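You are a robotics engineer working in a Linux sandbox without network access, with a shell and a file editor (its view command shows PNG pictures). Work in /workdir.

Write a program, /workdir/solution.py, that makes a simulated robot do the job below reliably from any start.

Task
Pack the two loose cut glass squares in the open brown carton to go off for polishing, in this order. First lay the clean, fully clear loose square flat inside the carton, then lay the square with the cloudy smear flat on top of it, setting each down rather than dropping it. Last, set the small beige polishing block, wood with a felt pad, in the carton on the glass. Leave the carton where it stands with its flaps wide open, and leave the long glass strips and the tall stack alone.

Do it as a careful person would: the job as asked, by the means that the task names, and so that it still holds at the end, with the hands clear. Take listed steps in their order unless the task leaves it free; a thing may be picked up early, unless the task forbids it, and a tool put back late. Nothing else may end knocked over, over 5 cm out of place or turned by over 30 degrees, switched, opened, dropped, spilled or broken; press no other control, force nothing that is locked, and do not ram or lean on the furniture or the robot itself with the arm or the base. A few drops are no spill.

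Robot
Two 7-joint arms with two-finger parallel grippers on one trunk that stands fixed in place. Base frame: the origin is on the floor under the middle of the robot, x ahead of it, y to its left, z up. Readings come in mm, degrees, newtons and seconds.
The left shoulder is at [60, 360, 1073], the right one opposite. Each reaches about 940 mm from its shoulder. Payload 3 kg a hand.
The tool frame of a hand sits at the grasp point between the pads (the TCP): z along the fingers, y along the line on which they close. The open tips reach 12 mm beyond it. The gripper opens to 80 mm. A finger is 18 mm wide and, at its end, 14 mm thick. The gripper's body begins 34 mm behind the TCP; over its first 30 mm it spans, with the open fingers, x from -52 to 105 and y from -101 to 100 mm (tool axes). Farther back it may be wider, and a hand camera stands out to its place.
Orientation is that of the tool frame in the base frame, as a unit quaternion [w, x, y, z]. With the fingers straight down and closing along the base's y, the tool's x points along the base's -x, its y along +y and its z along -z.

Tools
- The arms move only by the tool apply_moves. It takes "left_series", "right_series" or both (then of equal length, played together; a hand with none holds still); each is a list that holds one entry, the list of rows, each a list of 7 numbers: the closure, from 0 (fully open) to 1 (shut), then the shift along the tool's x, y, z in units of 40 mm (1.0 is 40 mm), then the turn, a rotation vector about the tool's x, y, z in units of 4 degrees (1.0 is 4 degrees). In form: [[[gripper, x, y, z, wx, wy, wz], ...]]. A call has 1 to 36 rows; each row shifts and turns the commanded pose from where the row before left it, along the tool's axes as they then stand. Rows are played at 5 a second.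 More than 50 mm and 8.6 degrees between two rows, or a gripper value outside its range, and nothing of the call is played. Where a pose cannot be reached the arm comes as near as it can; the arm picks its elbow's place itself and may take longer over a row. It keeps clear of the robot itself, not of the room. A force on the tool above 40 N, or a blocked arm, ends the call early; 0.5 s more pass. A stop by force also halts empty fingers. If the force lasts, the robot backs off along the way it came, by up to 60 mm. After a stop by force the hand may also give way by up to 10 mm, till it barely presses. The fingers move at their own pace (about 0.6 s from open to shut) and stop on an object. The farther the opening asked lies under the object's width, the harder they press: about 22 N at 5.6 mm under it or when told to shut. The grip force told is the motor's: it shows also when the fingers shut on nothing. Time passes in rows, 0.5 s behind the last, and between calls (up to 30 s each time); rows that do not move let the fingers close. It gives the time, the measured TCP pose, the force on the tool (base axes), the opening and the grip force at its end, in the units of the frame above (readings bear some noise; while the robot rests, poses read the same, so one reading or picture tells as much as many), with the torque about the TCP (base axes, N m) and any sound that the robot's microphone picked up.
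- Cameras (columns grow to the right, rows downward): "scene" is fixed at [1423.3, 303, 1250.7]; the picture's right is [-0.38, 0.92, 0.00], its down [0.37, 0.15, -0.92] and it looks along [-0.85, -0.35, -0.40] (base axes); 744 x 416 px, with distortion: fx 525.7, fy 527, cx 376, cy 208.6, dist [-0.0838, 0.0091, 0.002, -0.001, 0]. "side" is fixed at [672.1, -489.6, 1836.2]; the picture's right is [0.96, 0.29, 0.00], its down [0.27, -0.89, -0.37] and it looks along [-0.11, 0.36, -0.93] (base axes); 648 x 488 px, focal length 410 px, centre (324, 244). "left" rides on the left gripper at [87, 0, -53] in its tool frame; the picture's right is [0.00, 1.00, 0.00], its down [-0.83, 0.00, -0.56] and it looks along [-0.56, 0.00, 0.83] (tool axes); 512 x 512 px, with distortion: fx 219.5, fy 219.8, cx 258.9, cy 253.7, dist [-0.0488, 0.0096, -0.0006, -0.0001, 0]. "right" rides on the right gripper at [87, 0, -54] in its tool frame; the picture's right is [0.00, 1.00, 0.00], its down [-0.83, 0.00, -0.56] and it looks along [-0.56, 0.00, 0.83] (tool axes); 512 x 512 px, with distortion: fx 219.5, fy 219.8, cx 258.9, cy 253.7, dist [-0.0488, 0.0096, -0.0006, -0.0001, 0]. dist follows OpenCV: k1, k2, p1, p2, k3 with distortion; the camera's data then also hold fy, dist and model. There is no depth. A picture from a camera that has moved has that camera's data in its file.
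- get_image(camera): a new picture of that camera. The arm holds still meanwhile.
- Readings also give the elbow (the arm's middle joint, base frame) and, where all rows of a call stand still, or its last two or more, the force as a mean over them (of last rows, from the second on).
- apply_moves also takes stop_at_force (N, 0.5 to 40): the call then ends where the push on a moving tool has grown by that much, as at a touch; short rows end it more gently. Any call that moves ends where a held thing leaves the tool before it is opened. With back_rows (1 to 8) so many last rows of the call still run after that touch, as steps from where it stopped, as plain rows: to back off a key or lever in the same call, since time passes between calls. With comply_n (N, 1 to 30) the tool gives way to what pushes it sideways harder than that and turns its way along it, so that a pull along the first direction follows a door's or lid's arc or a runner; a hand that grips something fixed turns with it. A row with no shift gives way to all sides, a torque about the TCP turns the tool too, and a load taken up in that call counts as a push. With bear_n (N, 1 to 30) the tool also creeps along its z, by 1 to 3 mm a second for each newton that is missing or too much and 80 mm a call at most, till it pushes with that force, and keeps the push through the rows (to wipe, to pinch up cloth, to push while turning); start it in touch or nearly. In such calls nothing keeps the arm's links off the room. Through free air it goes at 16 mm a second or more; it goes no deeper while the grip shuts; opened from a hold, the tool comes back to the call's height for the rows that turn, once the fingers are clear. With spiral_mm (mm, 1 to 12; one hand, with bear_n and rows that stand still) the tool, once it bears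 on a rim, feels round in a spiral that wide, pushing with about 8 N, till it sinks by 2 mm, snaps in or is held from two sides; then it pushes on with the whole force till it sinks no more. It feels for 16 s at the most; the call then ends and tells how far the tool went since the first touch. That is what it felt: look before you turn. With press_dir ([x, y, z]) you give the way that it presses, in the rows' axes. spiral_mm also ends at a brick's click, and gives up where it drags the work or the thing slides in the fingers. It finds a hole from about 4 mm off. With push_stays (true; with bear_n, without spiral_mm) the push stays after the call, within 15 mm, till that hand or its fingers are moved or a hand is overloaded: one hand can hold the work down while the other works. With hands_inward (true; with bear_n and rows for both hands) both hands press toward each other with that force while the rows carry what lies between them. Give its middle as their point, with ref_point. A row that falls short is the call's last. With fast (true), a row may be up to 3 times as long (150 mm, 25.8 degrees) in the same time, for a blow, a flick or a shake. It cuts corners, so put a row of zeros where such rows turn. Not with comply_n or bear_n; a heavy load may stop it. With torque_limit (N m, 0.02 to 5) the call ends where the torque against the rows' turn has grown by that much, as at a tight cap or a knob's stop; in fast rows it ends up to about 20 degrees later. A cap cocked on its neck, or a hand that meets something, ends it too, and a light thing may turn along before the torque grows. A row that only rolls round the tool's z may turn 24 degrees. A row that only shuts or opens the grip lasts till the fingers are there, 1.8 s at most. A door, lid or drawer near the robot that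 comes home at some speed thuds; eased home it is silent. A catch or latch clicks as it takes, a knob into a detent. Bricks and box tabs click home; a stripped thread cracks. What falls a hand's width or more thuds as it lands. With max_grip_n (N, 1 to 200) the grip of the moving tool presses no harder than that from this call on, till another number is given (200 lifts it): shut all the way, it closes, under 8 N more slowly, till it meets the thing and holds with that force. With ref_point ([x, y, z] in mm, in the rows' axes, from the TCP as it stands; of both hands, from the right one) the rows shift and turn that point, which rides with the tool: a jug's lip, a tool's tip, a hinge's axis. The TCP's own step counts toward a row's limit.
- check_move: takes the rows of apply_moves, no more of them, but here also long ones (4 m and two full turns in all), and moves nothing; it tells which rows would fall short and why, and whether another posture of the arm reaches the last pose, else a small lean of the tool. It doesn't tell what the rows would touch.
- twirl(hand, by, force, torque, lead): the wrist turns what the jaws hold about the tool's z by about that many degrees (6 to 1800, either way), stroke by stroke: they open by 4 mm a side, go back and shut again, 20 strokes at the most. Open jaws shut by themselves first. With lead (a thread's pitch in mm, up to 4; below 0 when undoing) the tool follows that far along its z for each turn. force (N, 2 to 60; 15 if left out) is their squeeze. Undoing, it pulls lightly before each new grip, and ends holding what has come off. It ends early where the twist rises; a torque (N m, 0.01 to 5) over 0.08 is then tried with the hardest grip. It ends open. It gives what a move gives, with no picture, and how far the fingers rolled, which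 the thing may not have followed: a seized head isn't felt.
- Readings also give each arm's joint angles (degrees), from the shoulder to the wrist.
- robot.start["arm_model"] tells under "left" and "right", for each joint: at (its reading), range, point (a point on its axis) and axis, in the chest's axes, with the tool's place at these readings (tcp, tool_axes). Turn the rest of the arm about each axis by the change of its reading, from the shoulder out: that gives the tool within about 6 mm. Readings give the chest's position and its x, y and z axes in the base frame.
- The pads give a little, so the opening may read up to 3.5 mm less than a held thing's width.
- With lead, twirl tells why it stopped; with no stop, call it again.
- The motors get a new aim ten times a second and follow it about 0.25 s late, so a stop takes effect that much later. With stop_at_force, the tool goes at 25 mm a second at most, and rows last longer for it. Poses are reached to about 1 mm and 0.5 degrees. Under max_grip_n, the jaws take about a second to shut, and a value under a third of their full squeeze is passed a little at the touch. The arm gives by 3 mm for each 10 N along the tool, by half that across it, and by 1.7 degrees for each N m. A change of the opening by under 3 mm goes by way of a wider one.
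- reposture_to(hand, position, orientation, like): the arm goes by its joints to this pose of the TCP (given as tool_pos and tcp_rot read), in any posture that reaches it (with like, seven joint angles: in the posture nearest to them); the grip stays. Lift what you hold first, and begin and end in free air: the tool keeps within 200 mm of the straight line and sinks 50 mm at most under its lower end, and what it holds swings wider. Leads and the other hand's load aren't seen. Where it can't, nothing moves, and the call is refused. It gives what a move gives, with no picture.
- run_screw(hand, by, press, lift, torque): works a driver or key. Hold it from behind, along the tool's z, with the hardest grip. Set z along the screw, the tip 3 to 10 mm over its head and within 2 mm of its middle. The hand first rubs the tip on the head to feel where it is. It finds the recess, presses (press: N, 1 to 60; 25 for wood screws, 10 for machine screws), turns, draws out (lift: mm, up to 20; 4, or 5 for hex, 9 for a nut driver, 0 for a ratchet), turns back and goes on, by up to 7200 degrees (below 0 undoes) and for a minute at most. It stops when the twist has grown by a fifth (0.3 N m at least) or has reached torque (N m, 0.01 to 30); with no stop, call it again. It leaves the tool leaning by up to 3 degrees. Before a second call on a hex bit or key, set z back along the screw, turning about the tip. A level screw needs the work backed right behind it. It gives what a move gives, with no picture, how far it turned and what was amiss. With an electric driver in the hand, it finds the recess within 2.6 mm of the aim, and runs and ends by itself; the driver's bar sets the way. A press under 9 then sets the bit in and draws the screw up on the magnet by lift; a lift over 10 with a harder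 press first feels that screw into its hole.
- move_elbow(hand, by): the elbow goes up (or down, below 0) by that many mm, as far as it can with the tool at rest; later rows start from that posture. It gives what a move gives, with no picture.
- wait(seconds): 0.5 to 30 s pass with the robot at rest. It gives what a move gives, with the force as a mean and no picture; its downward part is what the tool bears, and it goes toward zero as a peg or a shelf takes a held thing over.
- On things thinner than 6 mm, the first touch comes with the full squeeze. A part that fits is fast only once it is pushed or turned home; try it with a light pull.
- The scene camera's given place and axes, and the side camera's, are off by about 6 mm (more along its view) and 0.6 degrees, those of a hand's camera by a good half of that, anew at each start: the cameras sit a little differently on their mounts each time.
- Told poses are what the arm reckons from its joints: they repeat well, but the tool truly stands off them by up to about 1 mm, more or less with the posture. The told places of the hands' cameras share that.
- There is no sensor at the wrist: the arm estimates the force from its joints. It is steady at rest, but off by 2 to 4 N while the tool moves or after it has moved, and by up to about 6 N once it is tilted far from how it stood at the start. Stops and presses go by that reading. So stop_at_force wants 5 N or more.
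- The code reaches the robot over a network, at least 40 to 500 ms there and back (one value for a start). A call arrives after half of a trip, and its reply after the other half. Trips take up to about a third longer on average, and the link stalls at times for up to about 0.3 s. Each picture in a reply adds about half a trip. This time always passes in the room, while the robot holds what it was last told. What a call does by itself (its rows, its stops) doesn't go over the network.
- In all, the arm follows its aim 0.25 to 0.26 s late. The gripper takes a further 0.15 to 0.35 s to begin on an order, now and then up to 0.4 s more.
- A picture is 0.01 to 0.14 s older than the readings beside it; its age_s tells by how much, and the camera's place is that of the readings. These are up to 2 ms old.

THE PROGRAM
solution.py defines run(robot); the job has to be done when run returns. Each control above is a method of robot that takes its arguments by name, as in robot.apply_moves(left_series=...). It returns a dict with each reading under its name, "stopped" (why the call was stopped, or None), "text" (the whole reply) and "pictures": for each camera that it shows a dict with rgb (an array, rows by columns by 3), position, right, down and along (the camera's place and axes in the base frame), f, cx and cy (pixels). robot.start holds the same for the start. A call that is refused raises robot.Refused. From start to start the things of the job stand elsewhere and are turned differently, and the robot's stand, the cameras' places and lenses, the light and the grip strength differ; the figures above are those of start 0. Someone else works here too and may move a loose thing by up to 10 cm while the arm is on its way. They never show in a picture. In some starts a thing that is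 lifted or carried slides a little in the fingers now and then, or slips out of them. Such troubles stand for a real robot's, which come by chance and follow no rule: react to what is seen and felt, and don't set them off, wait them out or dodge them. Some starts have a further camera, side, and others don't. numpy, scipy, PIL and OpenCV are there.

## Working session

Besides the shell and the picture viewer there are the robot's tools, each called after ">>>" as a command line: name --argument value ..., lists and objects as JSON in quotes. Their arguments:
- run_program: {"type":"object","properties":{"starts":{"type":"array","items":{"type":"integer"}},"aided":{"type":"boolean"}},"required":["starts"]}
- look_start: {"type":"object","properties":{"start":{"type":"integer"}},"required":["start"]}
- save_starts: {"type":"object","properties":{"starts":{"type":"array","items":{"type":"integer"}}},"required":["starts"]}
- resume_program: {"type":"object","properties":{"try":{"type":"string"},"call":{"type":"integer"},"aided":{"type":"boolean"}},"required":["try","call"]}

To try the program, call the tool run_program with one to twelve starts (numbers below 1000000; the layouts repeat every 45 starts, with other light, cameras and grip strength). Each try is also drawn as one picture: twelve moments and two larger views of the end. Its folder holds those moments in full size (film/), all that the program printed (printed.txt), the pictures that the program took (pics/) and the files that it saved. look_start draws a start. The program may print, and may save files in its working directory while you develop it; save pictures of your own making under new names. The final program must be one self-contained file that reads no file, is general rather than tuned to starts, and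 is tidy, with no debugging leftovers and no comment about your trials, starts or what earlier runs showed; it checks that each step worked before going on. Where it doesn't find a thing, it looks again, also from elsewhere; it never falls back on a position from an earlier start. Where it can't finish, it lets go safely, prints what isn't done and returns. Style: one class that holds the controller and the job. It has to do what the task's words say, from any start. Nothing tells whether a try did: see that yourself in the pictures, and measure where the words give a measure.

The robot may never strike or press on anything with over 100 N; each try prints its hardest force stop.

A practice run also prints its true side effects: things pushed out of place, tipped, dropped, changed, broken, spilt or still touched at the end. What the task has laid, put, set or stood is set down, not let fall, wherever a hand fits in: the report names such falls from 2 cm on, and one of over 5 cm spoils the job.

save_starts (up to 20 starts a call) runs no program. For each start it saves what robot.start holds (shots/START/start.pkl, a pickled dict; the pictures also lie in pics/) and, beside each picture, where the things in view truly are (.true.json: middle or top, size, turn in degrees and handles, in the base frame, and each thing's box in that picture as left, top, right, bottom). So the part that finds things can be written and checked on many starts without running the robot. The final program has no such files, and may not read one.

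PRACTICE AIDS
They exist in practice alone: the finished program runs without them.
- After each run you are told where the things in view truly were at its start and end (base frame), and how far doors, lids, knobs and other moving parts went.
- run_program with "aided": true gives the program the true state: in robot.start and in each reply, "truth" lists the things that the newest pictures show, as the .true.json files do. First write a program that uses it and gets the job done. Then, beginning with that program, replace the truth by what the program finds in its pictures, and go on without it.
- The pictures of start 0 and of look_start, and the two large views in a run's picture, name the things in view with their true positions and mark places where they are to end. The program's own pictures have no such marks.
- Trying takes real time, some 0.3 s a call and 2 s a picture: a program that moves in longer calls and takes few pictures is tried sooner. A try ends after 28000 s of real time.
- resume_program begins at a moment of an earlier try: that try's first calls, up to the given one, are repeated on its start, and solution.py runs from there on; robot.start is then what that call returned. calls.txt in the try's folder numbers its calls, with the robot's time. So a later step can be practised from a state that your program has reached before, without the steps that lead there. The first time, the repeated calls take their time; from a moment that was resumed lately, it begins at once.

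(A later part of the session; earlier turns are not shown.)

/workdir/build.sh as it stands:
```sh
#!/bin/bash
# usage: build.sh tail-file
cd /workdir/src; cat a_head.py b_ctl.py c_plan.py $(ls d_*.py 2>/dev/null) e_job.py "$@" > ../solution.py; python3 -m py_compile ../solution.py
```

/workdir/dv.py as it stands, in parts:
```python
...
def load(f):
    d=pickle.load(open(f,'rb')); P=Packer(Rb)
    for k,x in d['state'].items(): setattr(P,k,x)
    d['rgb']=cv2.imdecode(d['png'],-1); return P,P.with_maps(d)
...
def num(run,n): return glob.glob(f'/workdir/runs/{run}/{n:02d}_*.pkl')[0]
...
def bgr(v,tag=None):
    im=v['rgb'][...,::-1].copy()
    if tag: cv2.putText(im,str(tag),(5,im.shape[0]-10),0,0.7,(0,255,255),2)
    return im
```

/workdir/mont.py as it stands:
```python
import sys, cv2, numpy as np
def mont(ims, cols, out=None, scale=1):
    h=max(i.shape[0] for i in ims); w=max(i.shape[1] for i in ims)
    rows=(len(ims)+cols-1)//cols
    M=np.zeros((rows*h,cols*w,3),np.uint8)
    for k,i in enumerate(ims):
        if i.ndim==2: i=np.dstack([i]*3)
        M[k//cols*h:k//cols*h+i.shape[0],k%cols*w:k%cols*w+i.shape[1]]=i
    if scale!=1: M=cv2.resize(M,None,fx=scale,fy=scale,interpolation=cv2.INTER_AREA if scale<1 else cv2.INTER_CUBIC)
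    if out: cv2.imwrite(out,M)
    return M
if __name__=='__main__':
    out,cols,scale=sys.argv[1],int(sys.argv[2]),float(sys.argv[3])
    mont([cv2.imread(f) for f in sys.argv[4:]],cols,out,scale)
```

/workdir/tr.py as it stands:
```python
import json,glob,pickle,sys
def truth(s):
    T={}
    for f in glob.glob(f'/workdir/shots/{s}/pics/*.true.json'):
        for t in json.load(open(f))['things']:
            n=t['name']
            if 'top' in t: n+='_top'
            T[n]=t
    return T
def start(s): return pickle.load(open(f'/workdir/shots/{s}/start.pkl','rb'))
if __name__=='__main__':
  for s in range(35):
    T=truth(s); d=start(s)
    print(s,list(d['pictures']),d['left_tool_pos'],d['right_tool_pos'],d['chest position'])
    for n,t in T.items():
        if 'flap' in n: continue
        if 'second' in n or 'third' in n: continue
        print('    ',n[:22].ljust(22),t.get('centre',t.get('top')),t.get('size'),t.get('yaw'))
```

```bash
cd /workdir; cat src/d_see2.py src/d_see3.py
```

```text
    def contrast(self, views, name, parts, position, axes, reaches):
        """How sharply a map falls off across the edges of boxes at an array of poses, less what is missing inside."""
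        inside, outside = (position[:, None] + points @ np.swapaxes(axes, 1, 2) for points in probes(parts, reaches))
        total = 0
        for view in views:
            within, beyond = self.sample(view, name, inside), self.sample(view, name, outside)
            total += np.nan_to_num(within - beyond).mean(-1) - 0.3 * np.nan_to_num(1 - within).mean(-1)
        return total / len(views)

    def fit_spot(self, views, name, parts, guess, shift, twist):
        """The spot near a guess at which boxes match a map best, and the score of that match."""
        for reaches, spread in (([4, 10], [shift, shift, twist]), ([1, 2.5], [6, 6, 6])):
            score, guess = minimise(lambda x, y, yaw: -self.contrast(views, name, parts, vec(x, y, self.top), turn(Z, yaw), reaches),
                                    np.column_stack([guess - spread, guess + spread]), 30, 22)
        return guess, -score

    def densest(self, views, name, height, size):
        """The place on the table above which most views show most of a map."""
        points = grid((self.edge + 20, *AREA[1:]), 5, self.top + height)
        layers = np.array([self.sample(view, name, points) for view in views])
        votes = (np.nan_to_num(layers) - 2 * np.nan_to_num(1 - layers)).sum(0)
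        votes = cv2.GaussianBlur(np.maximum(votes, 0), None, size / 5)
        return np.r_[points.reshape(-1, 3)[votes.argmax(), :2], 0]

    def without(self, views, parts, spot):
        """The views, blank where a thing stands in the way."""
        for view in views:
            shown = np.ones_like(view['grey'])
            self.blank(view, shown, parts, np.r_[spot[:2], self.top], turn(Z, spot[2]), 3)
            yield {**view, **{name: view[name] * shown for name in ('grey', 'teal', 'yellow', 'brown')}}

    def plan_view(self, views, name, points):
        """A map at a grid of points, the nearest views counting most."""
        values = np.array([self.sample(view, name, points) for view in views])
        weights = np.array([(300 / norm(points - self.camera(view)[0])) ** 2 for view in views]) * np.isfinite(values)
        return ((np.nan_to_num(values) * weights).sum(0) / (weights.sum(0) + 1e-9)).astype(np.float32)

    def find_edge(self, views):
        """The table's near edge is the sharpest change of colour ahead of the robot."""
        points = grid((AREA[0], 700, -450, 450), 1, self.top)
        profile = np.median(self.plan_view(views, 'teal', points), 1)
        return points[2 + np.abs(profile[4:] - profile[:-4]).argmax(), 0, 0]

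    def square_candidates(self, views, area, height):
        """Spots where four green lines form a square and end at its corners, with the strength of the faintest."""
        step = SIDE / 72
        points = grid(area, step, height + PANE / 2)
        teal = self.plan_view(views, 'teal', points)
        size = int(np.hypot(*teal.shape)) + 100
        best, best_yaw = np.zeros_like(teal), np.zeros_like(teal)
        for yaw in np.arange(0, 90, 2.0):
            warp = cv2.getRotationMatrix2D((teal.shape[1] / 2, teal.shape[0] / 2), -yaw, 1)
            warp[:, 2] += (size - np.array(teal.shape[::-1])) / 2
            turned = cv2.warpAffine(teal, warp, (size, size))
            sides = []
            for axis in (0, 1):
                lines = ndimage.uniform_filter1d(turned, 21, axis)
                ridge = np.clip(lines - np.maximum(np.roll(lines, 3, 1 - axis), np.roll(lines, -3, 1 - axis)), -0.01, 0.04)
                line, near = (ndimage.maximum_filter1d(ridge, width, 1 - axis) for width in (3, 9))
                side = ((line + np.roll(line, 21, axis) + np.roll(line, -21, axis)) / 3
                        - 0.8 * np.maximum(np.roll(near, 52, axis), np.roll(near, -52, axis)))
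                sides += [np.roll(side, across, 1 - axis) for across in (36, -36)]
            score = (np.sum(sides, 0) - np.max(sides, 0)) / 3
            score = cv2.warpAffine(score, warp, teal.shape[::-1], flags=cv2.WARP_INVERSE_MAP | cv2.INTER_LINEAR)
            best_yaw[score > best] = yaw
            best = np.maximum(best, score)
        peaks = np.argwhere((best == ndimage.maximum_filter(best, 61)) & (best > 0.002))
        return sorted(((best[i, j], np.r_[points[i, j, :2], best_yaw[i, j]]) for i, j in peaks), key=lambda entry: -entry[0])

    def fit_square(self, views, guess, height, spread=(5, 5, 4)):
        """The spot near a guess where a square's outline is greenest, and how green its faintest three sides are."""
        outward = apply(turn(Z, [0, 90, 180, 270]), X)[:, None]
        outline = outward * SIDE / 2 + np.cross(Z, outward) * np.linspace(-48, 48, 17)[:, None] + Z * PANE / 2

        def sides(x, y, yaw):
            total = 0
            for view, reach in product(views, (1.2, 3.5)):
                on, out, within = (self.sample(view, 'teal', vec(x, y, height)[:, None, None]
                                               + apply(turn(Z, yaw)[:, None, None], outline + shift * outward))
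                                   for shift in (0, reach, -reach))
                total += np.clip(np.nan_to_num(on - (out + within) / 2), -0.05, 0.15).mean(-1)
            return total / len(views) / 2
        _, spot = minimise(lambda *where: -np.sqrt(np.maximum(sides(*where), 0) + 0.002).sum(-1),
                           np.column_stack([guess - spread, guess + spread]), 24, 20)
        return spot, np.sort(sides(*spot[:, None])[0])

    def smear(self, views, spot, height):
        """How much yellower and paler a square's middle is than its rim, in the view that shows least of that."""
        ring = apply(turn(Z, spot[2] + np.arange(0, 360, 10.0)), X)
        square = ring / np.abs(ring @ turn(Z, spot[2])).max(-1, keepdims=True)
        points = np.r_[spot[:2], height + PANE] + np.array([8 * ring, 16 * ring, 44 * square, 48 * square])
        found = []
        for view in views:
            values = np.array([self.sample(view, name, points).reshape(2, -1) for name in ('grey', 'yellow', 'teal')])
            if np.isfinite(values).all():
                found.append(np.median(values, -1) @ [1, -1])
        return np.array(found)

    def find_strips(self, views):
        """Boxes round the green lines that belong to no loose square."""
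        points = grid((self.edge + 8, 950, *AREA[2:]), 1.5, self.top + PANE / 2)
        teal = cv2.GaussianBlur(self.plan_view(views, 'teal', points), None, 1.3)
        lines = cv2.morphologyEx(teal, cv2.MORPH_TOPHAT, np.ones((9, 9))) > 0.022
        for spot in self.squares.values():
            lines &= np.abs((points - np.r_[spot[:2], 0]) @ turn(Z, spot[2]))[..., :2].max(-1) > SIDE / 2 + 7
        labels, _ = ndimage.label(lines, np.ones((3, 3)))
        strips = []
        for index, where in enumerate(ndimage.find_objects(labels), 1):
            centre, size, yaw = cv2.minAreaRect(points[where][labels[where] == index, :2].astype(np.float32))
            if max(size) > 50:
                strips.append(self.on_table([*centre, yaw], [*size, PANE]))
        return strips


    def measure_grip(self, view, plan):
        """The lean, offset and bite of the pinched square. It shows edge on, as a band that is wider where it is nearer."""
        position, axes = view['pose']
        eye = self.mount['left'][0] * [1, 0, 1]
        rays = apply(turn(Y, np.arange(-np.degrees(np.arctan2(eye[0] - 22, -34 - eye[2])), 14, 0.25)), Z)
        across = np.arange(-0.09, 0.09, 0.002)
        points = self.camera(view)[0] + 100 * (rays[:, None] + across[:, None] * Y) @ axes.T
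        slopes = ndimage.gaussian_filter(np.nan_to_num(self.sample(view, 'band', points)), (2, 1.5), (0, 1))
        sides = np.clip([slopes.argmax(1), slopes.argmin(1)], 1, len(across) - 2)
        rows = np.arange(len(rays))
        first, second = (side + summit([slopes[rows, side + k] for k in (-1, 0, 1)]) for side in sides)
        green = np.nan_to_num(self.sample(view, 'green', points))
        middle = np.median(sides.sum(0)[40:160] // 2).astype(int)
        runs, _ = ndimage.label(ndimage.median_filter(green[:, middle - 3:middle + 4].mean(1), 5) > 0.5)
        widths = np.where((runs == runs[90]) & (runs > 0), 0.002 * np.maximum(second - first, 1), 0)

        def cost(*grip):
            offset, attitude = square_grip(plan['roll'], *grip)
            origin, directions = (offset + attitude @ eye)[:, None, :2], (rays @ np.swapaxes(attitude, 1, 2))[..., :2] + 1e-9
            enter = ((-np.sign(directions) * SIDE / 2 - origin) / directions).max(-1)
            leave = ((np.sign(directions) * SIDE / 2 - origin) / directions).min(-1)
            expected = np.where(enter < leave, PANE / np.maximum(enter, 10), 0)
            return np.minimum(np.abs(expected - widths), np.where(expected * widths > 0, 0.006, 0.02)).mean(-1)

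        planned = np.array([plan['lean'], plan['offset'], plan['bite']])
        misfit, grip = minimise(cost, np.column_stack([planned - [25, 20, 25], planned + [25, 20, 10]]), 30, 40)
        self.dbg=(misfit,widths,cost)
        return grip

    # ------------------------------------------------------------------ finding things

    def overlook(self, hand, nearer=0):
        """Three views of one side of the table."""
        views = []
        for x, y, z, yaw in OVERLOOKS[hand]:
            self.swing(hand, self.chest + [x - nearer, y, z], turn(Z, yaw + nearer / 3) @ DOWN, 80)
            views.append(self.look(hand))
        return views

    def bearing(self, hand, spot):
        return heading(spot[:2] - self.shoulder[hand][:2])

    def look_at(self, hand, spot, yaw):
        """A view of a spot from above, looking along yaw. The hand leans outward as far as its reach demands."""
        bearing = self.bearing(hand, spot)
        last_joint = np.clip(wrap(HANDS[hand] * (yaw - bearing) + 45) - 45, ROLL_RANGE[0] + 20, ROLL_RANGE[1] - 20)
        axes = turn(Z, bearing) @ turn(Y, -np.arange(0, 44, 3.0)) @ turn(Z, HANDS[hand] * last_joint) @ DOWN
        position = np.r_[spot[:2], self.top] - apply(axes, self.mount[hand][0] + (300 if hand == 'left' else 200) * GAZE)
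        index = np.argmin(excess(self.stretch(hand, position, axes)[0], REACH - 15))
        self.swing(hand, position[index], axes[index], 80)
        return self.look(hand)

    def survey(self):
        """Finds the table and what stands on it."""
        views = self.overlook('right') + self.overlook('left')
        self.calibrate(views)
        views = [self.with_maps(view) for view in views]
        self.edge = self.find_edge(views)
        self.find_carton(views[3:])
        self.stack, score = self.fit_spot(views[3:], 'green', [box(STACK * Z / 2, STACK)], self.densest(views[3:], 'green', 60, 30), 60, 45)
        self.fixtures = [self.on_table(self.stack, STACK + 8)] if score > 0.03 else []
        self.find_block(views[3:])
        self.find_squares(views, {'clear', 'smeared'})
        self.fixtures += self.find_strips(self.unhidden(views))

    def unhidden(self, views):
        """The views without the carton and the stack."""
        return list(self.without(self.without(views, carton_shape(), self.carton), [box(STACK * Z / 2, STACK + 12)], self.stack))

    def find_carton(self, views):
        for nearer in (70, None):
            spot, score = self.fit_spot(views, 'brown', carton_shape(), self.densest(views, 'brown', 70, 45), 60, 90)
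            if score > 0.07:
                break
            if nearer is None:
                raise RuntimeError('the carton was not found')
            views = self.overlook('left', nearer)
        self.carton = spot if self.carton is None else np.r_[spot[:2], self.carton[2] + wrap(spot[2] - self.carton[2], 180)]

    def find_block(self, views):
        for nearer in (0, 70, None):
            views = self.unhidden(views)
            spot, score = self.fit_spot(views, 'brown', WOOD, self.densest(views, 'brown', 22, 15), 40, 90)
            if score > 0.04:
                self.block = spot
                return
            if nearer is None:
                raise RuntimeError('the block was not found')
            views = self.overlook('left', nearer)

    def squares_in(self, view, near):
        """The loose squares that a close view shows round a spot, by name."""
        found = {}
        area = np.repeat(near[:2], 2) + [-190, 190, -190, 190]
        for score, spot in self.square_candidates([view], area, self.top)[:2]:
            spot, sides = self.fit_square([view], spot, self.top)
            tints = self.smear([view], spot, self.top)
            if score > 0.015 and sides[1] > 0.02 and len(tints):
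                found.setdefault('smeared' if tints[0, 1] > 0.018 and tints[0, 0] > 0.1 else 'clear', spot)
        return found

    def find_squares(self, views, names):
        """Takes a close look at the likely places till the named squares are found."""
        missing = set(names)
        for nearer in (70, None):
            for _, spot in self.square_candidates(self.unhidden(views), (self.edge - 60, 950, -700, 700), self.top)[:4]:
                hand = 'left' if spot[1] > 60 else 'right'
                found = self.squares_in(self.unhidden([self.look_at(hand, spot, 0)])[0], spot)
                self.squares.update({name: found[name] for name in missing & set(found)})
                missing -= set(found)
                if not missing:
                    return
            if nearer is None:
                raise RuntimeError(f'the {" and the ".join(sorted(missing))} square was not found')
            views = self.overlook('right', nearer) + self.overlook('left', nearer)

    def find_square(self, name):
        """Looks at a square where it last was, and all over the table if it is gone."""
        spot = self.squares.pop(name, None)
        for yaw in () if spot is None else (0, 35):
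            found = self.squares_in(self.look_at('right', spot, yaw), spot)
            self.squares.update({other: found[other] for other in found if other not in self.packed})
            if name in found:
                return
        self.find_squares(self.overlook('right') + self.overlook('left'), {name})

    def follow_carton(self, view):
        """Corrects the carton's spot from a close view. Tells whether the carton is still there."""
        spot, score = self.fit_spot([view], 'brown', carton_shape(), self.carton, 15, 8)
        if score > 0.1:
            self.carton = spot
        return score > 0.1

    def look_into_carton(self, aside=0):
        for _ in range(2):
            far = norm(self.carton[:2] - self.shoulder['left'][:2]) > 790
            yaw = self.bearing('left', self.carton) - 170 if far else self.carton[2] + self.end
            view = self.look_at('left', self.carton, yaw + aside)
            if self.follow_carton(view):
                return view
            self.find_carton(self.overlook('left'))
        raise RuntimeError('the carton was not found')
```

```bash
cd /workdir; cat src/e_job.py src/z_aided.py; cat dv.py
```

```text
    # ------------------------------------------------------------------ the job

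    def slide(self, hand, points, axes, opening, depth, is_there):
        """Sets the finger tips on a thing's top at the first pose and draws it along the others, aiming depth deeper."""
        self.swing(hand, points[0] + 60 * Z, axes[0], opening)
        self.move(hand, points[0] + 8 * Z, step=18)
        try:
            if self.shift(hand, -13 * Z, step=1.5, stop_at_force=6) and is_there(self.look(hand)):
                drop = (self.pose(hand)[0] - points[0] - depth) * Z
                self.follow(hand, [(points[0] + drop, None, None)] + [(point + drop, attitude, None) for point, attitude in zip(points, axes)],
                            step=6, spin=2, rest=1)
        finally:
            self.shift(hand, 55 * Z, step=15)

    def slide_square(self, name, way):
        def is_there(view):
            spot, sides = self.fit_square([view], way[0], self.top, (9, 9, 6))
            return sides[2] > 0.02 and norm((spot - way[0])[:2]) < 6

        attitudes = turn(Z, way[:, 2] - way[-1, 2])
        points = vec(way[:, 0], way[:, 1], self.top + PANE + TIP) + apply(attitudes, 10 * X)
        self.slide('right', points, attitudes @ DOWN, 62, 6, is_there)
        self.squares[name] = way[-1]

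    def bring_to_edge(self, name, plan):
        for _ in range(7):
            self.find_square(name)
            way = self.plan_slide(name, plan)
            if way is None:
                return self.park('right')
            self.slide_square(name, way)
        raise RuntimeError(f'the {name} square could not be slid to the edge')

    def check_hold(self, thing, width):
        if abs(self.readings['left_opening'] - width + 0.5) > 3:
            raise RuntimeError(f'the {thing} is not between the fingers')

    def carry_way(self, plan):
        """Hand poses that take the pinched square from the table's edge to above the carton."""
        position, axes = self.pose('left')
        offset, attitude = square_grip(plan['roll'], plan['lean'], plan['offset'], plan['bite'])
        load = box(-offset @ attitude, [SIDE + 20, SIDE + 10, PANE], attitude.T)
        goal, goal_axes, _ = self.laying_way(**plan)
        yaw = self.stretch('left', goal[0], goal_axes[0])[1] + 90 + plan['roll'] + heading(goal[0] - self.shoulder['left'])
        yaw += wrap(plan['yaw'] - yaw)
        pitch = plan['steep'] - 12
        end = np.r_[goal[0] + goal_axes[0] @ load[0], yaw, pitch]
        lifted = np.r_[position + axes @ load[0] + 20 * Z, heading(axes @ attitude[0]), 0]
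        tipped = lifted + [25, 0, 25, 0, 22]
        middle = np.r_[tipped[0] + 30, -60, self.top + 75, (2 * lifted[3] + yaw) / 3 if plan['roll'] else lifted[3], pitch]
        positions, attitudes = self.carrying_way([lifted, tipped, middle, end], load, PANE)
        return [(position + 20 * Z, axes, None)] + [(*pose, None) for pose in zip(positions, attitudes)]

    def pinch_square(self, name, plan):
        position, axes = self.pinch_pose(self.squares[name], plan)
        before = position - 50 * axes[:, 2]
        self.reposture('left', before + 190 * Z, axes, PINCH_POSTURE - [0, 0, 0, 0, 0, 0, plan['roll']])
        self.move('left', before, axes, 30, step=30)
        if not self.move('left', position, step=10, stop_at_force=8):
            self.move('left', opening=0, rest=3)
        self.check_hold(f'{name} square', PANE)

    def stand_square(self, plan):
        """Lowers the held square into the carton till its foot is on the floor, and returns the plan as it then is."""
        view = self.look('left')
        if not self.follow_carton(view):
            raise RuntimeError('the carton is not where it was')
        cost, plan = self.plan_laying([self.carton[2] + self.end], [plan['roll']], self.measure_grip(view, plan))
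        if cost > 75:
            raise RuntimeError('the square lies too badly in the fingers')
        position, axes, _ = self.laying_way(**plan)
        self.move('left', position[0], axes[0], step=15)
        if self.move('left', position[1], axes[1], step=5, spin=2, stop_at_force=6):
            self.move('left', position[0], axes[0], step=10)
            raise RuntimeError('the square met the rim')
        plan.update(zip(('lean', 'offset', 'bite'), self.measure_grip(self.look('left'), plan)))
        position, axes, _ = self.laying_way(**plan)
        ahead = turn(Z, plan['yaw']) @ X
        if not self.move('left', position[2] - 6 * ahead + 6 * Z, axes[2], step=5, spin=2, stop_at_force=6):
            self.follow('left', [(position[2] + 1.5 * ahead + rise * Z, None, None) for rise in (3, -1)], step=1.5, stop_at_force=6)
        return plan

    def lower_square(self, plan):
        """Lets the standing square's upper edge down on one finger."""
        position, axes, gap = self.laying_way(**plan)
        position += turn(Z, plan['yaw']) @ X
        try:
            self.move('left', opening=gap[3], rest=2)
            self.follow('left', zip(position[4:], axes[4:], gap[4:]), step=3, spin=2)
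            self.shift('left', -10 * axes[-1][:, 2], step=1.5)
        finally:
            out = self.pose('left')[0] - 30 * axes[-1][:, 2]
            self.follow('left', [(out, None, None), (out - 50 * axes[-1][:, 2] + 70 * Z, None, None)], step=15)

    def pack_square(self, name):
        self.look_into_carton()
        yaws = [self.carton[2] + self.end] if self.packed else [self.carton[2], self.carton[2] + 180]
        _, plan = self.plan_laying(yaws, (0, 180))
        self.end = plan['yaw'] - self.carton[2]
        self.park('left')
        self.bring_to_edge(name, plan)
        self.pinch_square(name, plan)
        way = self.carry_way(plan)
        del self.squares[name]
        self.follow('left', way[:1], step=10)
        self.follow('left', way[1:5], rest=1)
        self.measure_grip(self.look('left'), plan)
        self.follow('left', way[5:], rest=1)
        self.check_hold(f'{name} square', PANE)
        self.lower_square(self.stand_square(plan))
        self.packed.append(name)
        self.look_into_carton()
        self.look_into_carton(40)

    def pack_block(self):
        def is_there(view):
            spot, score = self.fit_spot(self.unhidden([view]), 'brown', WOOD, self.block, 12, 10)
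            return score > 0.05 and norm((spot - self.block)[:2]) < 6

        free_cost, free = self.plan_setting()
        for _ in range(5):
            self.find_block([self.look_at('left', self.block, heading(self.carton - self.block))])
            cost, plan = self.plan_setting(self.block)
            if cost > free_cost + 5:
                points, axes, opening = self.plan_block_slide(self.block_grip(*free[:3]))
                self.slide('left', points, [axes] * len(points), opening, 4, is_there)
                self.block = self.block + (points[-1] - points[0])
                continue
            grip = self.block_grip(*plan[:3])
            end = min((0, 180), key=lambda end: self.picking_cost(self.block[None], grip, end)[0])
            position, axes = self.picking_way(self.block, grip, end)
            self.swing('left', position[-1], axes[-1], 80)
            self.move('left', position[1], step=25, rest=1)
            if is_there(self.look('left')):
                break
        else:
            raise RuntimeError('the block could not be reached')
        self.move('left', position[0], step=8, stop_at_force=8)
        self.look('left')
        self.move('left', opening=0, rest=3)
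        self.check_hold('block', BLOCK[1])
        self.move('left', position[-1], step=20, rest=1)
        self.look('left')
        position, axes, *_ = self.setting_way(*plan)
        self.swing('left', position[-1] + 20 * Z, axes[-1])
        self.look('left')
        self.check_hold('block', BLOCK[1])
        if not self.follow('left', [(position[-1], None, None), (position[1], axes[1], None), (position[0] + 5 * Z, axes[0], None)], step=5, stop_at_force=6):
            self.move('left', position[0] - 2 * Z, axes[0], step=1.2, stop_at_force=6)
        self.move('left', opening=BLOCK[1] + 9, rest=3)
        self.follow('left', [(position[1], None, None), (position[-1], None, None)], step=10)
        self.look_into_carton()
        self.look_into_carton(40)

    def run(self):
        try:
            self.survey()
            for name in ('clear', 'smeared'):
                self.pack_square(name)
            self.pack_block()
            self.park('left')
        except RuntimeError as error:
            print('not done:', error)

import sys, pickle, time, traceback
if __name__!='solution':
    LOG=open('log.txt','w',buffering=1); _print=print
    def print(*a):
        _print(*a,file=LOG)
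        if str(a[0]).startswith('not done'): _print(*a)
np.set_printoptions(precision=1, suppress=True, linewidth=220)
NAMES={'block':'felt polishing block','clear':'single glass square','smeared':'smeared glass square','carton':'small carton_top'}
def caller(skip=('follow','move','shift','swing','look','call','look_at')):
    return [f.name for f in traceback.extract_stack()[:-1] if f.name not in skip and not f.name.startswith('<')][-1]
class Dev(Packer):
    def __init__(s,robot):
        s.truth={}; s.note(robot.start); super().__init__(robot); s.cur='clear'; s.n=0; s.calls=0
    def note(s,r):
        for x in r.get('truth',[]): s.truth[x['name']+('_top' if 'top' in x else '')]=x
    def call(s,control,**a):
        r=super().call(control,**a); s.note(r); s.calls+=1
        if r.get('stopped') and ('stop_at_force' not in a or 'left the' in r['stopped']): print('   STOP',caller(),r['stopped'][:90])
        for l in r['text'].split('\n'):
            if 'sound' in l or 'heard' in l or 'out of reach' in l: print('   ',caller(),l)
        return r
    def follow(s,hand,way,**k):
        way=list(way); g=[w[0] for w in way if w[0] is not None]
        try: touched=super().follow(hand,way,**k)
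        finally:
            c=caller()
            if g and not s.readings['stopped'] and c!='slide' and norm(g[-1]-s.pose(hand)[0])>3: print('   SHORT',c,hand,g[-1],s.pose(hand)[0],s.readings[hand+'_joint angles'])
        if hand=='left' and c in ('pack_square','stand_square','lower_square','pack_block','carry_square','pick_block','set_block','put_back'): s.mark(c[:5]+(' T' if touched else ''))
        if c=='slide' and (touched or k.get('spin')==2): print('   touch' if touched else '   drag','z %.1f'%s.pose(hand)[0][2],s.readings[hand+'_contact_force'])
        return touched
    def spot(s,n):
        t=s.truth.get(NAMES[n]); return np.full(3,np.nan) if t is None else np.array([*t.get('centre',t.get('top'))[:2],t['yaw']])
    def err(s,n,spot):
        d=spot-s.spot(n); d[2]=wrap(d[2],90); return d
    def look(s,hand):
        v=super().look(hand); s.n+=1
        d={k:x for k,x in v.items() if k not in('whole','band','green','grey','teal','yellow','brown','rgb')}
        d['png']=cv2.imencode('.png',v['rgb'])[1]
        d['state']={k:getattr(s,k) for k in ('mount','balance','top','edge','carton','block','stack','squares','fixtures','packed','end','cur')}; d['truth']=s.truth; d['plan']=getattr(s,'plan',None); d['call']=s.calls
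        pickle.dump(d,open('%02d_%s.pkl'%(s.n,caller()),'wb')); return v
    def survey(s):
        super().survey()
        print('survey top %.1f edge %.0f'%(s.top,s.edge),'carton',s.err('carton',s.carton),'block',s.err('block',s.block),[s.err(n,p) for n,p in s.squares.items()],len(s.fixtures))
    def plan_laying(s,yaws,rolls,grip=None):
        c,p=super().plan_laying(yaws,rolls,grip); s.plan=dict(p); print('plan %.1f'%c,np.array(list(p.values()))); return c,p
    def plan_setting(s,spot=None,grip=None):
        c,p=super().plan_setting(spot,grip); print('setting %.1f'%c,spot,p); return c,p
    def find_square(s,n):
        p=s.squares.get(n); super().find_square(n); print('square',n,s.squares[n],'err',s.err(n,s.squares[n]),'expected',p,'#',s.n)
    def fit_spot(s,views,name,parts,guess,*a):
        spot,score=super().fit_spot(views,name,parts,guess,*a)
        if name=='brown': n='carton' if len(parts)==3 else 'block'; print('   fit',n,caller(('fit_spot',)),'%.2f'%score,s.err(n,spot),'#',s.n)
        return spot,score
    def fit_square(s,*a):
        spot,sides=super().fit_square(*a)
        if caller(('fit_square',))=='is_there': print('   there',(sides*100),s.err(s.cur,spot),'#',s.n)
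        return spot,sides
    def pack_square(s,n): s.cur=n; return super().pack_square(n)
    def pack_block(s): s.cur='block'; return super().pack_block()
    def true_grip(s,plan):
        g=s.truth[NAMES[s.cur]]; p,R=s.pose('left'); c=(np.array(g['centre'])-p)@R
        def yaw(l):
            A=R@square_grip(plan['roll'],l,0,0)[1].T
            return min(abs(wrap(heading(A[:,0])-g['yaw'],90)),abs(wrap(heading(A[:,1])-g['yaw'],90)))
        lean=min(plan['lean']+np.arange(-20,20,0.1),key=lambda l:yaw(l)+0.01*abs(l-plan['lean']))
        H=square_grip(plan['roll'],lean,0,0)[1]; q=-H@c
        bite=(q[0]+SIDE/2)/H[0,2]
        return np.array([lean,q[1]-bite*H[1,2],bite])
    def measure_grip(s,view,plan):
        t=s.true_grip(plan) if s.truth else np.zeros(3)
        if not hasattr(Packer,'measure_grip'): print('grip true',t,'#',s.n); return t
        g=super().measure_grip(view,plan); o,A=square_grip(plan['roll'],*g); p,R=s.pose('left')
        print('grip',np.array(g),'centre err',(-o@A-(np.array(s.truth[NAMES[s.cur]]['centre'])-p)@R)[[0,2]] if s.truth else '','misfit %.1f'%(1e4*s.dbg[0]),'#',s.n); return g
    def mark(s,tag):
        if not s.truth: return print(tag,'t %.0f'%s.readings['t'],'op',s.readings['left_opening'])
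        g=s.truth[NAMES[s.cur]]; p,R=s.pose('left')
        print(tag.ljust(7),'t %.0f'%s.readings['t'],'inhand',(np.array(g['centre'])-p)@R,'yaw',g['yaw'],'tilt',g['tilt'],g['foot_top_z'],'carton',-s.err('carton',s.carton),'op',s.readings['left_opening'],'st %.0f'%s.stretch('left',p,R)[0])
def run(robot):
    d=Dev(robot); d.run(); print('end t',d.readings['t'],'calls',d.calls)
from solution import *
import pickle,glob,time,os,copy
from tr import start
from mont import mont
np.set_printoptions(precision=2,suppress=True,linewidth=200)
class Rb: start=start(0)
NAMES={'block':'felt polishing block','clear':'single glass square','smeared':'smeared glass square','carton':'small carton_top'}
def load(f):
    d=pickle.load(open(f,'rb')); P=Packer(Rb)
    for k,x in d['state'].items(): setattr(P,k,x)
    d['rgb']=cv2.imdecode(d['png'],-1); return P,P.with_maps(d)
def files(run,pat='*'): return sorted(glob.glob(f'/workdir/runs/{run}/*_{pat}.pkl'))
def num(run,n): return glob.glob(f'/workdir/runs/{run}/{n:02d}_*.pkl')[0]
def tspot(v,n):
    t=v['truth'][NAMES[n]]; return np.array([*t.get('centre',t.get('top'))[:2],t['yaw']])
def bgr(v,tag=None):
    im=v['rgb'][...,::-1].copy()
    if tag: cv2.putText(im,str(tag),(5,im.shape[0]-10),0,0.7,(0,255,255),2)
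    return im
```

```bash
cd /workdir; cat g1.py; cat mont.py; ls runs/019_start77 runs/019_start59 runs/019_start66; cat runs/019_start77/log.txt
```

```text
from dv import *
import sys
rows=[]
for run in sys.argv[1:]:
  for f in sorted(files(run,'pack_square')+files(run,'stand_square')+files(run,'carry_square')):
    P,v=load(f); pl=v['plan']; t=time.time(); g=P.measure_grip(v,pl); t=time.time()-t
    o,A=square_grip(pl['roll'],*g); p,R=v['pose']; c=(np.array(v['truth'][NAMES[P.cur]]['centre'])-p)@R
    print(f.split('/')[-2][4:],f.split('/')[-1][:6],g.round(1),'plan',np.array([pl['lean'],pl['offset'],pl['bite']]).round(1),'centre err',(-o@A-c)[[0,2]].round(1),'misfit %.4f %.2fs'%(P.dbg[0],t))
    w=P.dbg[1]; im=np.zeros((120,len(w),3),np.uint8)
    for i,x in enumerate(w): im[int(np.clip(119-x*1200,0,119)),i]=255
    rows.append(im)
mont(rows,4,'v/a.png')
import sys, cv2, numpy as np
def mont(ims, cols, out=None, scale=1):
    h=max(i.shape[0] for i in ims); w=max(i.shape[1] for i in ims)
    rows=(len(ims)+cols-1)//cols
    M=np.zeros((rows*h,cols*w,3),np.uint8)
    for k,i in enumerate(ims):
        if i.ndim==2: i=np.dstack([i]*3)
        M[k//cols*h:k//cols*h+i.shape[0],k%cols*w:k%cols*w+i.shape[1]]=i
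    if scale!=1: M=cv2.resize(M,None,fx=scale,fy=scale,interpolation=cv2.INTER_AREA if scale<1 else cv2.INTER_CUBIC)
    if out: cv2.imwrite(out,M)
    return M
if __name__=='__main__':
    out,cols,scale=sys.argv[1],int(sys.argv[2]),float(sys.argv[3])
    mont([cv2.imread(f) for f in sys.argv[4:]],cols,out,scale)
runs/019_start59:
01_overlook.pkl
02_overlook.pkl
03_overlook.pkl
04_overlook.pkl
05_overlook.pkl
06_overlook.pkl
07_find_squares.pkl
08_find_squares.pkl
09_look_into_carton.pkl
10_find_square.pkl
11_slide.pkl
12_find_square.pkl
13_slide.pkl
14_find_square.pkl
15_pack_square.pkl
16_stand_square.pkl
17_stand_square.pkl
18_look_into_carton.pkl
19_look_into_carton.pkl
20_look_into_carton.pkl
21_find_square.pkl
22_slide.pkl
23_find_square.pkl
24_slide.pkl
25_find_square.pkl
26_pack_square.pkl
27_stand_square.pkl
calls.txt
film
film.png
log.txt
pics
printed.txt
solution.py

runs/019_start66:
01_overlook.pkl
02_overlook.pkl
03_overlook.pkl
04_overlook.pkl
05_overlook.pkl
06_overlook.pkl
07_find_squares.pkl
08_find_squares.pkl
09_look_into_carton.pkl
10_find_square.pkl
11_slide.pkl
12_find_square.pkl
13_slide.pkl
14_find_square.pkl
15_slide.pkl
16_find_square.pkl
17_pack_square.pkl
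18_stand_square.pkl
calls.txt
film
film.png
log.txt
pics
printed.txt
solution.py

runs/019_start77:
01_overlook.pkl
02_overlook.pkl
03_overlook.pkl
04_overlook.pkl
05_overlook.pkl
06_overlook.pkl
07_find_squares.pkl
08_find_squares.pkl
09_look_into_carton.pkl
10_find_square.pkl
11_slide.pkl
12_find_square.pkl
13_slide.pkl
14_find_square.pkl
15_pack_square.pkl
16_stand_square.pkl
calls.txt
film
film.png
log.txt
pics
printed.txt
solution.py
   fit carton find_carton 0.26 [ 0.2 -0.2  0.2] # 6
   fit block find_block 0.07 [ 0.9 -1.1  1.7] # 6
survey top 799.2 edge 450 carton [ 0.2 -0.2  0.2] block [ 0.9 -1.1  1.7] [array([-0.6, -0.7, -0.6]), array([-0.7, -0.1, -0.2])] 5
   fit carton follow_carton 0.43 [0.7 0.4 0.3] # 9
plan 27.4 [86.3  0.   0.4 -0.6 14.  68.2 64.  26.1 45.8  0. ]
square clear [ 668.5 -166.7   45.4] err [-0.5 -0.7 -0.6] expected [ 668.4 -166.7   45.4] # 10
   touch z 817.3 [0.1, 2.1, 3.9]
   there [ 0.6  4.7  7.4 13.8] [-0.7 -1.4 -0.9] # 11
   drag z 817.3 [5.8, 1.1, 13.2]
square clear [ 537.9 -194.6   75.6] err [-0.1 -0.6 -0.4] expected [ 530.  -200.    79.6] # 12
   touch z 817.1 [0.4, 2.5, 3.8]
   there [ 1.   3.9  9.9 14.5] [ 1.2 -1.5 -0.6] # 13
   drag z 817.3 [3.5, -0.5, 15.8]
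square clear [ 465.7 -195.4   76. ] err [-0.3 -0.4 -0. ] expected [ 465.6 -194.6   75.6] # 14
pack_   t 87 inhand [ 1.   0.6 40.8] yaw 166.0 tilt 0 [819.0, 824.0] carton [-0.7 -0.4 -0.3] op 4.8 st 506
pack_   t 89 inhand [ 1.1  0.1 40.7] yaw 166.0 tilt 22 [825.0, 870.0] carton [-0.7 -0.4 -0.3] op 4.8 st 494
grip [25.4 19.4 24. ] centre err [-42.  -23.7] misfit 90.1 # 15
pack_   t 95 inhand [ 2.6 -0.3 41.8] yaw -94.0 tilt 56 [901.0, 995.0] carton [-0.7 -0.4 -0.3] op 4.8 st 586
   fit carton follow_carton 0.13 [ 3.8 -0.2  0.4] # 16
grip [25.4 19.4 24. ] centre err [-43.4 -24.3] misfit 90.1 # 16
plan 35.7 [86.4  0.  25.4 19.4 24.  68.  64.  34.4 42.9  0. ]
stand   t 97 inhand [ 2.  -0.  41.1] yaw -53.0 tilt 56 [865.0, 988.0] carton [-3.8  0.2 -0.4] op 4.8 st 654
stand T t 99 inhand [ 2.2 -0.7 41.2] yaw -47.0 tilt 64 [834.0, 966.0] carton [-10.8   1.2   0.6] op 4.8 st 650
stand   t 100 inhand [ 1.9 -0.3 40.8] yaw -52.0 tilt 57 [864.0, 989.0] carton [-3.8  0.2  0.6] op 4.8 st 654
not done: the square met the rim
end t 100.5 calls 50
```

```bash
cd /workdir; cat runs/019_start78/log.txt; cat t1.py; ls; du -sh runs; df -h . | tail -1
```

```text
   fit carton find_carton 0.15 [-0.4 -0.6  0.6] # 6
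   fit block find_block 0.34 [ 0.6 -0.4  0.1] # 6
survey top 799.3 edge 500 carton [-0.4 -0.6  0.6] block [ 0.6 -0.4  0.1] [array([ 0.4, -0.1,  0.6]), array([ 0.7, -0.4, -0.3])] 6
   fit carton follow_carton 0.31 [-1.  -0.   0.3] # 9
plan 38.5 [-79.7   0.   18.3 -27.9   5.6  61.6  63.4  30.5  42.2   1. ]
square clear [ 754.8 -185.2   31.7] err [ 0.8 -0.2  0.7] expected [ 754.4 -185.1   31.6] # 10
   touch z 817.3 [-0.9, -1.1, 1.6]
   there [ 0.9  2.5 14.  14.4] [ 0.4 -0.3  0.5] # 11
   drag z 817.4 [5.9, -2.2, 11.3]
square clear [ 589.1 -192.4   58.2] err [ 1.1 -0.4  0.2] expected [ 580.  -200.    61.7] # 12
   touch z 817.3 [-0.3, -0.2, 1.8]
   there [ 0.8  1.4 12.9 14.3] [ 0.7 -0.6  0.4] # 13
   drag z 817.4 [4.9, -1.0, 11.2]
square clear [ 534.1 -191.4   58.2] err [ 1.1 -0.4  0.2] expected [ 531.8 -192.4   58.2] # 14
pack_   t 92 inhand [ 9.1 -0.1 54.2] yaw 148.0 tilt 0 [818.0, 824.0] carton [ 1.   0.  -0.3] op 4.7 st 528
pack_   t 94 inhand [ 8.7  0.1 53.5] yaw 148.0 tilt 22 [825.0, 871.0] carton [ 1.   0.  -0.3] op 4.7 st 523
grip [ 18.7 -27.4   6.9] centre err [-0.2 -0. ] misfit 6.7 # 15
pack_   t 100 inhand [ 9.1  0.5 54.5] yaw 100.0 tilt 50 [914.0, 1001.0] carton [ 1.   0.  -0.3] op 4.7 st 693
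   fit carton follow_carton 0.31 [-1.5 -0.1  0.3] # 16
grip [ 18.1 -28.    8.2] centre err [ 0.3 -1.4] misfit 11.3 # 16
plan 35.7 [-79.7   0.   18.1 -28.    8.2  61.7  63.8  30.1  44.    5.4]
stand   t 101 inhand [ 9.9  0.5 53.6] yaw 100.0 tilt 50 [882.0, 969.0] carton [ 1.5  0.1 -0.3] op 4.7 st 691
stand   t 104 inhand [ 9.6  0.4 53.6] yaw 101.0 tilt 62 [832.0, 931.0] carton [ 1.5  0.1 -0.3] op 4.7 st 707
grip [ 17.6 -27.6   8.7] centre err [ 0.2 -2. ] misfit 6.2 # 17
stand   t 106 inhand [ 9.5 -0.  53.6] yaw 99.0 tilt 62 [807.0, 907.0] carton [ 1.5  0.1 -0.3] op 4.7 st 713
stand T t 109 inhand [ 9.3  0.1 53.8] yaw 100.0 tilt 61 [804.0, 902.0] carton [ 1.5  0.1 -0.3] op 4.7 st 716
lower   t 111 inhand [ 9.2 -7.3 55.6] yaw 102.0 tilt 49 [804.0, 890.0] carton [ 1.5  0.1 -0.3] op 43.9 st 715
lower   t 114 inhand [13.2 11.1 59.4] yaw 102.0 tilt 29 [804.0, 862.0] carton [ 0.5 -0.9  0.7] op 43.9 st 705
lower   t 117 inhand [ 7.9 -6.5 90.2] yaw 101.0 tilt 0 [804.0, 809.0] carton [ 0.5 -1.9  0.7] op 43.7 st 700
lower   t 119 inhand [-10.5 -37.3 229.7] yaw 101.0 tilt 0 [804.0, 809.0] carton [ 0.5 -1.9  0.7] op 43.7 st 671
   fit carton follow_carton 0.30 [-0.7 -0.7  0.2] # 18
   fit carton follow_carton 0.35 [-0.4 -0.4  0.4] # 19
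   fit carton follow_carton 0.30 [-1.8  0.1  0.2] # 20
plan 32.6 [-78.8   0.   14.7 -30.2   5.1  58.4  64.   24.7  46.7   0. ]
square smeared [ 595.9 -409.1   64. ] err [ 0.9 -0.1  0. ] expected [ 595.7 -409.4   63.7] # 21
   touch z 817.4 [-0.7, 0.1, 3.0]
   there [ 1.1  1.3 14.6 15. ] [ 0.5 -0.8  0.3] # 22
   drag z 817.4 [-1.6, -7.9, 12.7]
square smeared [ 581.9 -272.4   64.9] err [ 0.9 -0.4 -0.1] expected [ 580.  -270.    65.3] # 23
   touch z 817.4 [-0.1, -0.3, 1.3]
   there [ 1.2  1.4 15.  15. ] [-0.2 -0.6  0.3] # 24
   drag z 817.3 [2.2, -0.8, 12.3]
square smeared [ 535.5 -272.4   64.1] err [ 1.5 -0.4  0.1] expected [ 533.7 -272.4   64.9] # 25
pack_   t 182 inhand [15.2  0.6 54.1] yaw -116.0 tilt 0 [819.0, 825.0] carton [ 1.8 -0.1 -0.2] op 4.7 st 606
pack_   t 183 inhand [15.3  0.7 54.4] yaw -116.0 tilt 21 [825.0, 870.0] carton [ 1.8 -0.1 -0.2] op 4.7 st 599
grip [ 14.8 -29.9   6.3] centre err [-0.3 -0.4] misfit 5.3 # 26
pack_   t 190 inhand [15.7  0.5 53.9] yaw -169.0 tilt 47 [918.0, 1001.0] carton [ 1.8 -0.1 -0.2] op 4.7 st 694
   fit carton follow_carton 0.29 [-0.5 -0.2  0.2] # 27
grip [ 14.6 -30.3   7.1] centre err [-0.1 -0.6] misfit 13.6 # 27
plan 29.8 [-78.8   0.   14.6 -30.3   7.1  57.6  62.3  25.2  45.6   4. ]
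stand   t 192 inhand [15.8  0.4 54.5] yaw -169.0 tilt 46 [888.0, 970.0] carton [ 0.5  0.2 -0.2] op 4.7 st 690
stand   t 194 inhand [15.9  0.  54.7] yaw -169.0 tilt 58 [837.0, 932.0] carton [ 0.5  0.2 -0.2] op 4.7 st 708
grip [ 14.9 -30.1   6.9] centre err [-0.9 -1.1] misfit 9.4 # 28
stand   t 196 inhand [15.6  0.1 54.4] yaw -169.0 tilt 58 [814.0, 910.0] carton [ 0.5  0.2 -0.2] op 4.7 st 711
stand T t 199 inhand [16.1  0.6 55. ] yaw -169.0 tilt 57 [809.0, 904.0] carton [ 0.5  0.2 -0.2] op 4.7 st 713
lower   t 201 inhand [14.9 -8.8 56.9] yaw -168.0 tilt 45 [809.0, 890.0] carton [ 0.5  0.2 -0.2] op 45.2 st 714
lower   t 205 inhand [19.7 13.7 58.6] yaw -169.0 tilt 24 [809.0, 858.0] carton [ 0.5  0.2 -0.2] op 45.2 st 705
lower   t 207 inhand [15.5 -2.  85.2] yaw -169.0 tilt 0 [809.0, 814.0] carton [ 0.5  0.2 -0.2] op 45.2 st 701
lower   t 210 inhand [ -1.5 -35.3 224.5] yaw -169.0 tilt 0 [809.0, 814.0] carton [ 0.5  0.2 -0.2] op 45.2 st 675
   fit carton follow_carton 0.30 [-0.4 -0.9  0.3] # 29
   fit carton follow_carton 0.34 [-0.6 -0.9  0.2] # 30
setting 22.1 None [-32.    1.5 -29.7 -12.8 -12.2  90.    9.8  -0.3  -0.   -0.5]
pack_   t 225 inhand [  0.4  -3.4 219.6] yaw -78.0 tilt 0 [800.0, 830.0] carton [ 0.6  0.9 -0.2] op 80.1 st 659
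   fit block find_block 0.44 [ 0.9 -0.3 -0.5] # 31
setting 32.4 [763.9 181.7 -78.5] [ 32.    5.6  50.   -8.5   3.1 244.9 -25.5   0.   -2.1  -0.2]
   touch z 844.6 [-0.1, -0.9, -1.1]
   fit block is_there 0.25 [ 4.7  1.4 -0.6] # 32
   drag z 844.3 [2.2, -2.6, 6.7]
pack_   t 259 inhand [ -1.8  -6.1 219.2] yaw -78.0 tilt 0 [800.0, 830.0] carton [ 0.6  0.9 -0.2] op 80.1 st 644
   fit block find_block 0.42 [ 0.5 -0.6  0.2] # 33
setting 22.5 [752.5 194.4 -77.8] [-32.    1.  -30.5 -12.3 -12.1  89.9  10.1   0.1  -0.4  -0.7]
pack_   t 272 inhand [ 30.2  -1.3 112.5] yaw -78.0 tilt 0 [800.0, 830.0] carton [ 0.6  0.9 -0.2] op 80.1 st 577
pack_   t 273 inhand [-4.6 -0.7 53.1] yaw -78.0 tilt 0 [800.0, 830.0] carton [ 0.6  0.9 -0.2] op 80.1 st 578
   fit block is_there 0.45 [ 0.9 -5.2 -0.2] # 34
pack_   t 276 inhand [-19.6  -0.5  27.2] yaw -78.0 tilt 0 [800.0, 830.0] carton [ 0.6  0.9 -0.2] op 80.1 st 581
pack_   t 278 inhand [-19.7  -0.5  27.3] yaw -79.0 tilt 0 [800.0, 830.0] carton [ 0.6  0.9 -0.2] op 54.6 st 581
pack_   t 279 inhand [-20.3  -0.7  27.3] yaw -79.0 tilt 0 [900.0, 930.0] carton [ 0.6  0.9 -0.2] op 54.6 st 577
pack_   t 284 inhand [-19.5  -1.   27.4] yaw 10.0 tilt 10 [914.0, 960.0] carton [ 0.6  0.9 -0.2] op 54.6 st 713
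pack_   t 289 inhand [-19.5  -0.6  27.1] yaw 10.0 tilt 10 [819.0, 865.0] carton [ 0.6  0.9 -0.2] op 54.6 st 714
pack_   t 291 inhand [-19.9  -1.1  27.2] yaw 10.0 tilt 10 [814.0, 858.0] carton [ 0.6  0.9 -0.2] op 54.6 st 714
pack_   t 293 inhand [-19.   -1.9  32.9] yaw 10.0 tilt 0 [814.0, 844.0] carton [ 0.6  0.9 -0.2] op 63.7 st 714
pack_   t 296 inhand [  8.6   0.4 110.2] yaw 10.0 tilt 0 [814.0, 844.0] carton [ 0.6  0.9 -0.2] op 63.7 st 712
   fit carton follow_carton 0.34 [-0.1 -0.7  0.2] # 38
   fit carton follow_carton 0.38 [-0.  -0.8  0.3] # 39
end t 310.5 calls 134
from solution import *
import pickle,time,sys
from tr import start
np.set_printoptions(precision=0,suppress=True,linewidth=200)
class Rb: start=start(0)
LAY={l['s']:l for l in pickle.load(open('layouts.pkl','rb'))}
def mk(s):
    l=LAY[s]; P=Packer(Rb); P.top=800.; P.edge=round((l['sp'][0]-52)/50)*50.; ys=l['sp'][1]
    P.carton=np.r_[l['c'],l['cy']]; P.block=np.r_[l['b'],l['by']]; P.squares={'clear':np.r_[l['g1'],l['g1y']],'smeared':np.r_[l['g2'],l['g2y']]}
    P.fixtures=[box([P.edge+425,ys+662,888],[120,120,178]),box([P.edge+350,ys-6,802.5],[710,125,5]),box([P.edge+600,ys-450,802.5],[700,330,5])]
    return P
if __name__=='__main__':
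  for s in LAY:
    P=mk(s)
    t=time.time(); c,pl=P.plan_laying([P.carton[2],P.carton[2]+180],(0,180)); p,R,g=P.laying_way(**pl); st,q=P.stretch('left',p,R)
    out=[]
    for n in ('clear','smeared'):
        for k in range(4):
            w=P.plan_slide(n,pl)
            if w is None: break
            P.squares[n]=w[-1]
        out+=[k,P.squares[n][:2]-[P.edge,0]]; del P.squares[n]
    print(s,'%.1f'%c,np.array(list(pl.values())),'room %.1f st %.0f q %.0f'%(clearance(p,R,hand_boxes(g),P.obstacles()).min(),st.max(),q[2]),*out,'%.1f'%(time.time()-t))
__pycache__
base.py
build.sh
dv.py
e1.py
e2.py
e3.py
e4.py
e5.py
g1.py
g2.py
hg.py
lay.py
layouts.pkl
lib.py
log.txt
mont.py
p1.py
p2.py
p3.py
p4.py
p5.py
p6.py
p7.py
pics
pl.py
pv.py
runs
shots
solution.py
src
src_old1
start0
sv.py
t1.py
t2.py
t3.py
t4.py
tr.py
v
661M	runs
/dev/vda        252G  2.2G   79G   3% /
```

```bash
cd /workdir; ./build.sh z_none.py; cat > q1.py <<'E'
from dv import *
ims=[]
for run,n in (('019_start77',15),('019_start77',16),('019_start59',27),('019_start66',18),('019_start78',16),('019_start78',17)):
    P,v=load(num(run,n)); ims.append(bgr(v,f'{run[4:]} {n}'))
mont(ims,3,'v/a.png')
E
python3 q1.py
```

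```text
(no output)
```

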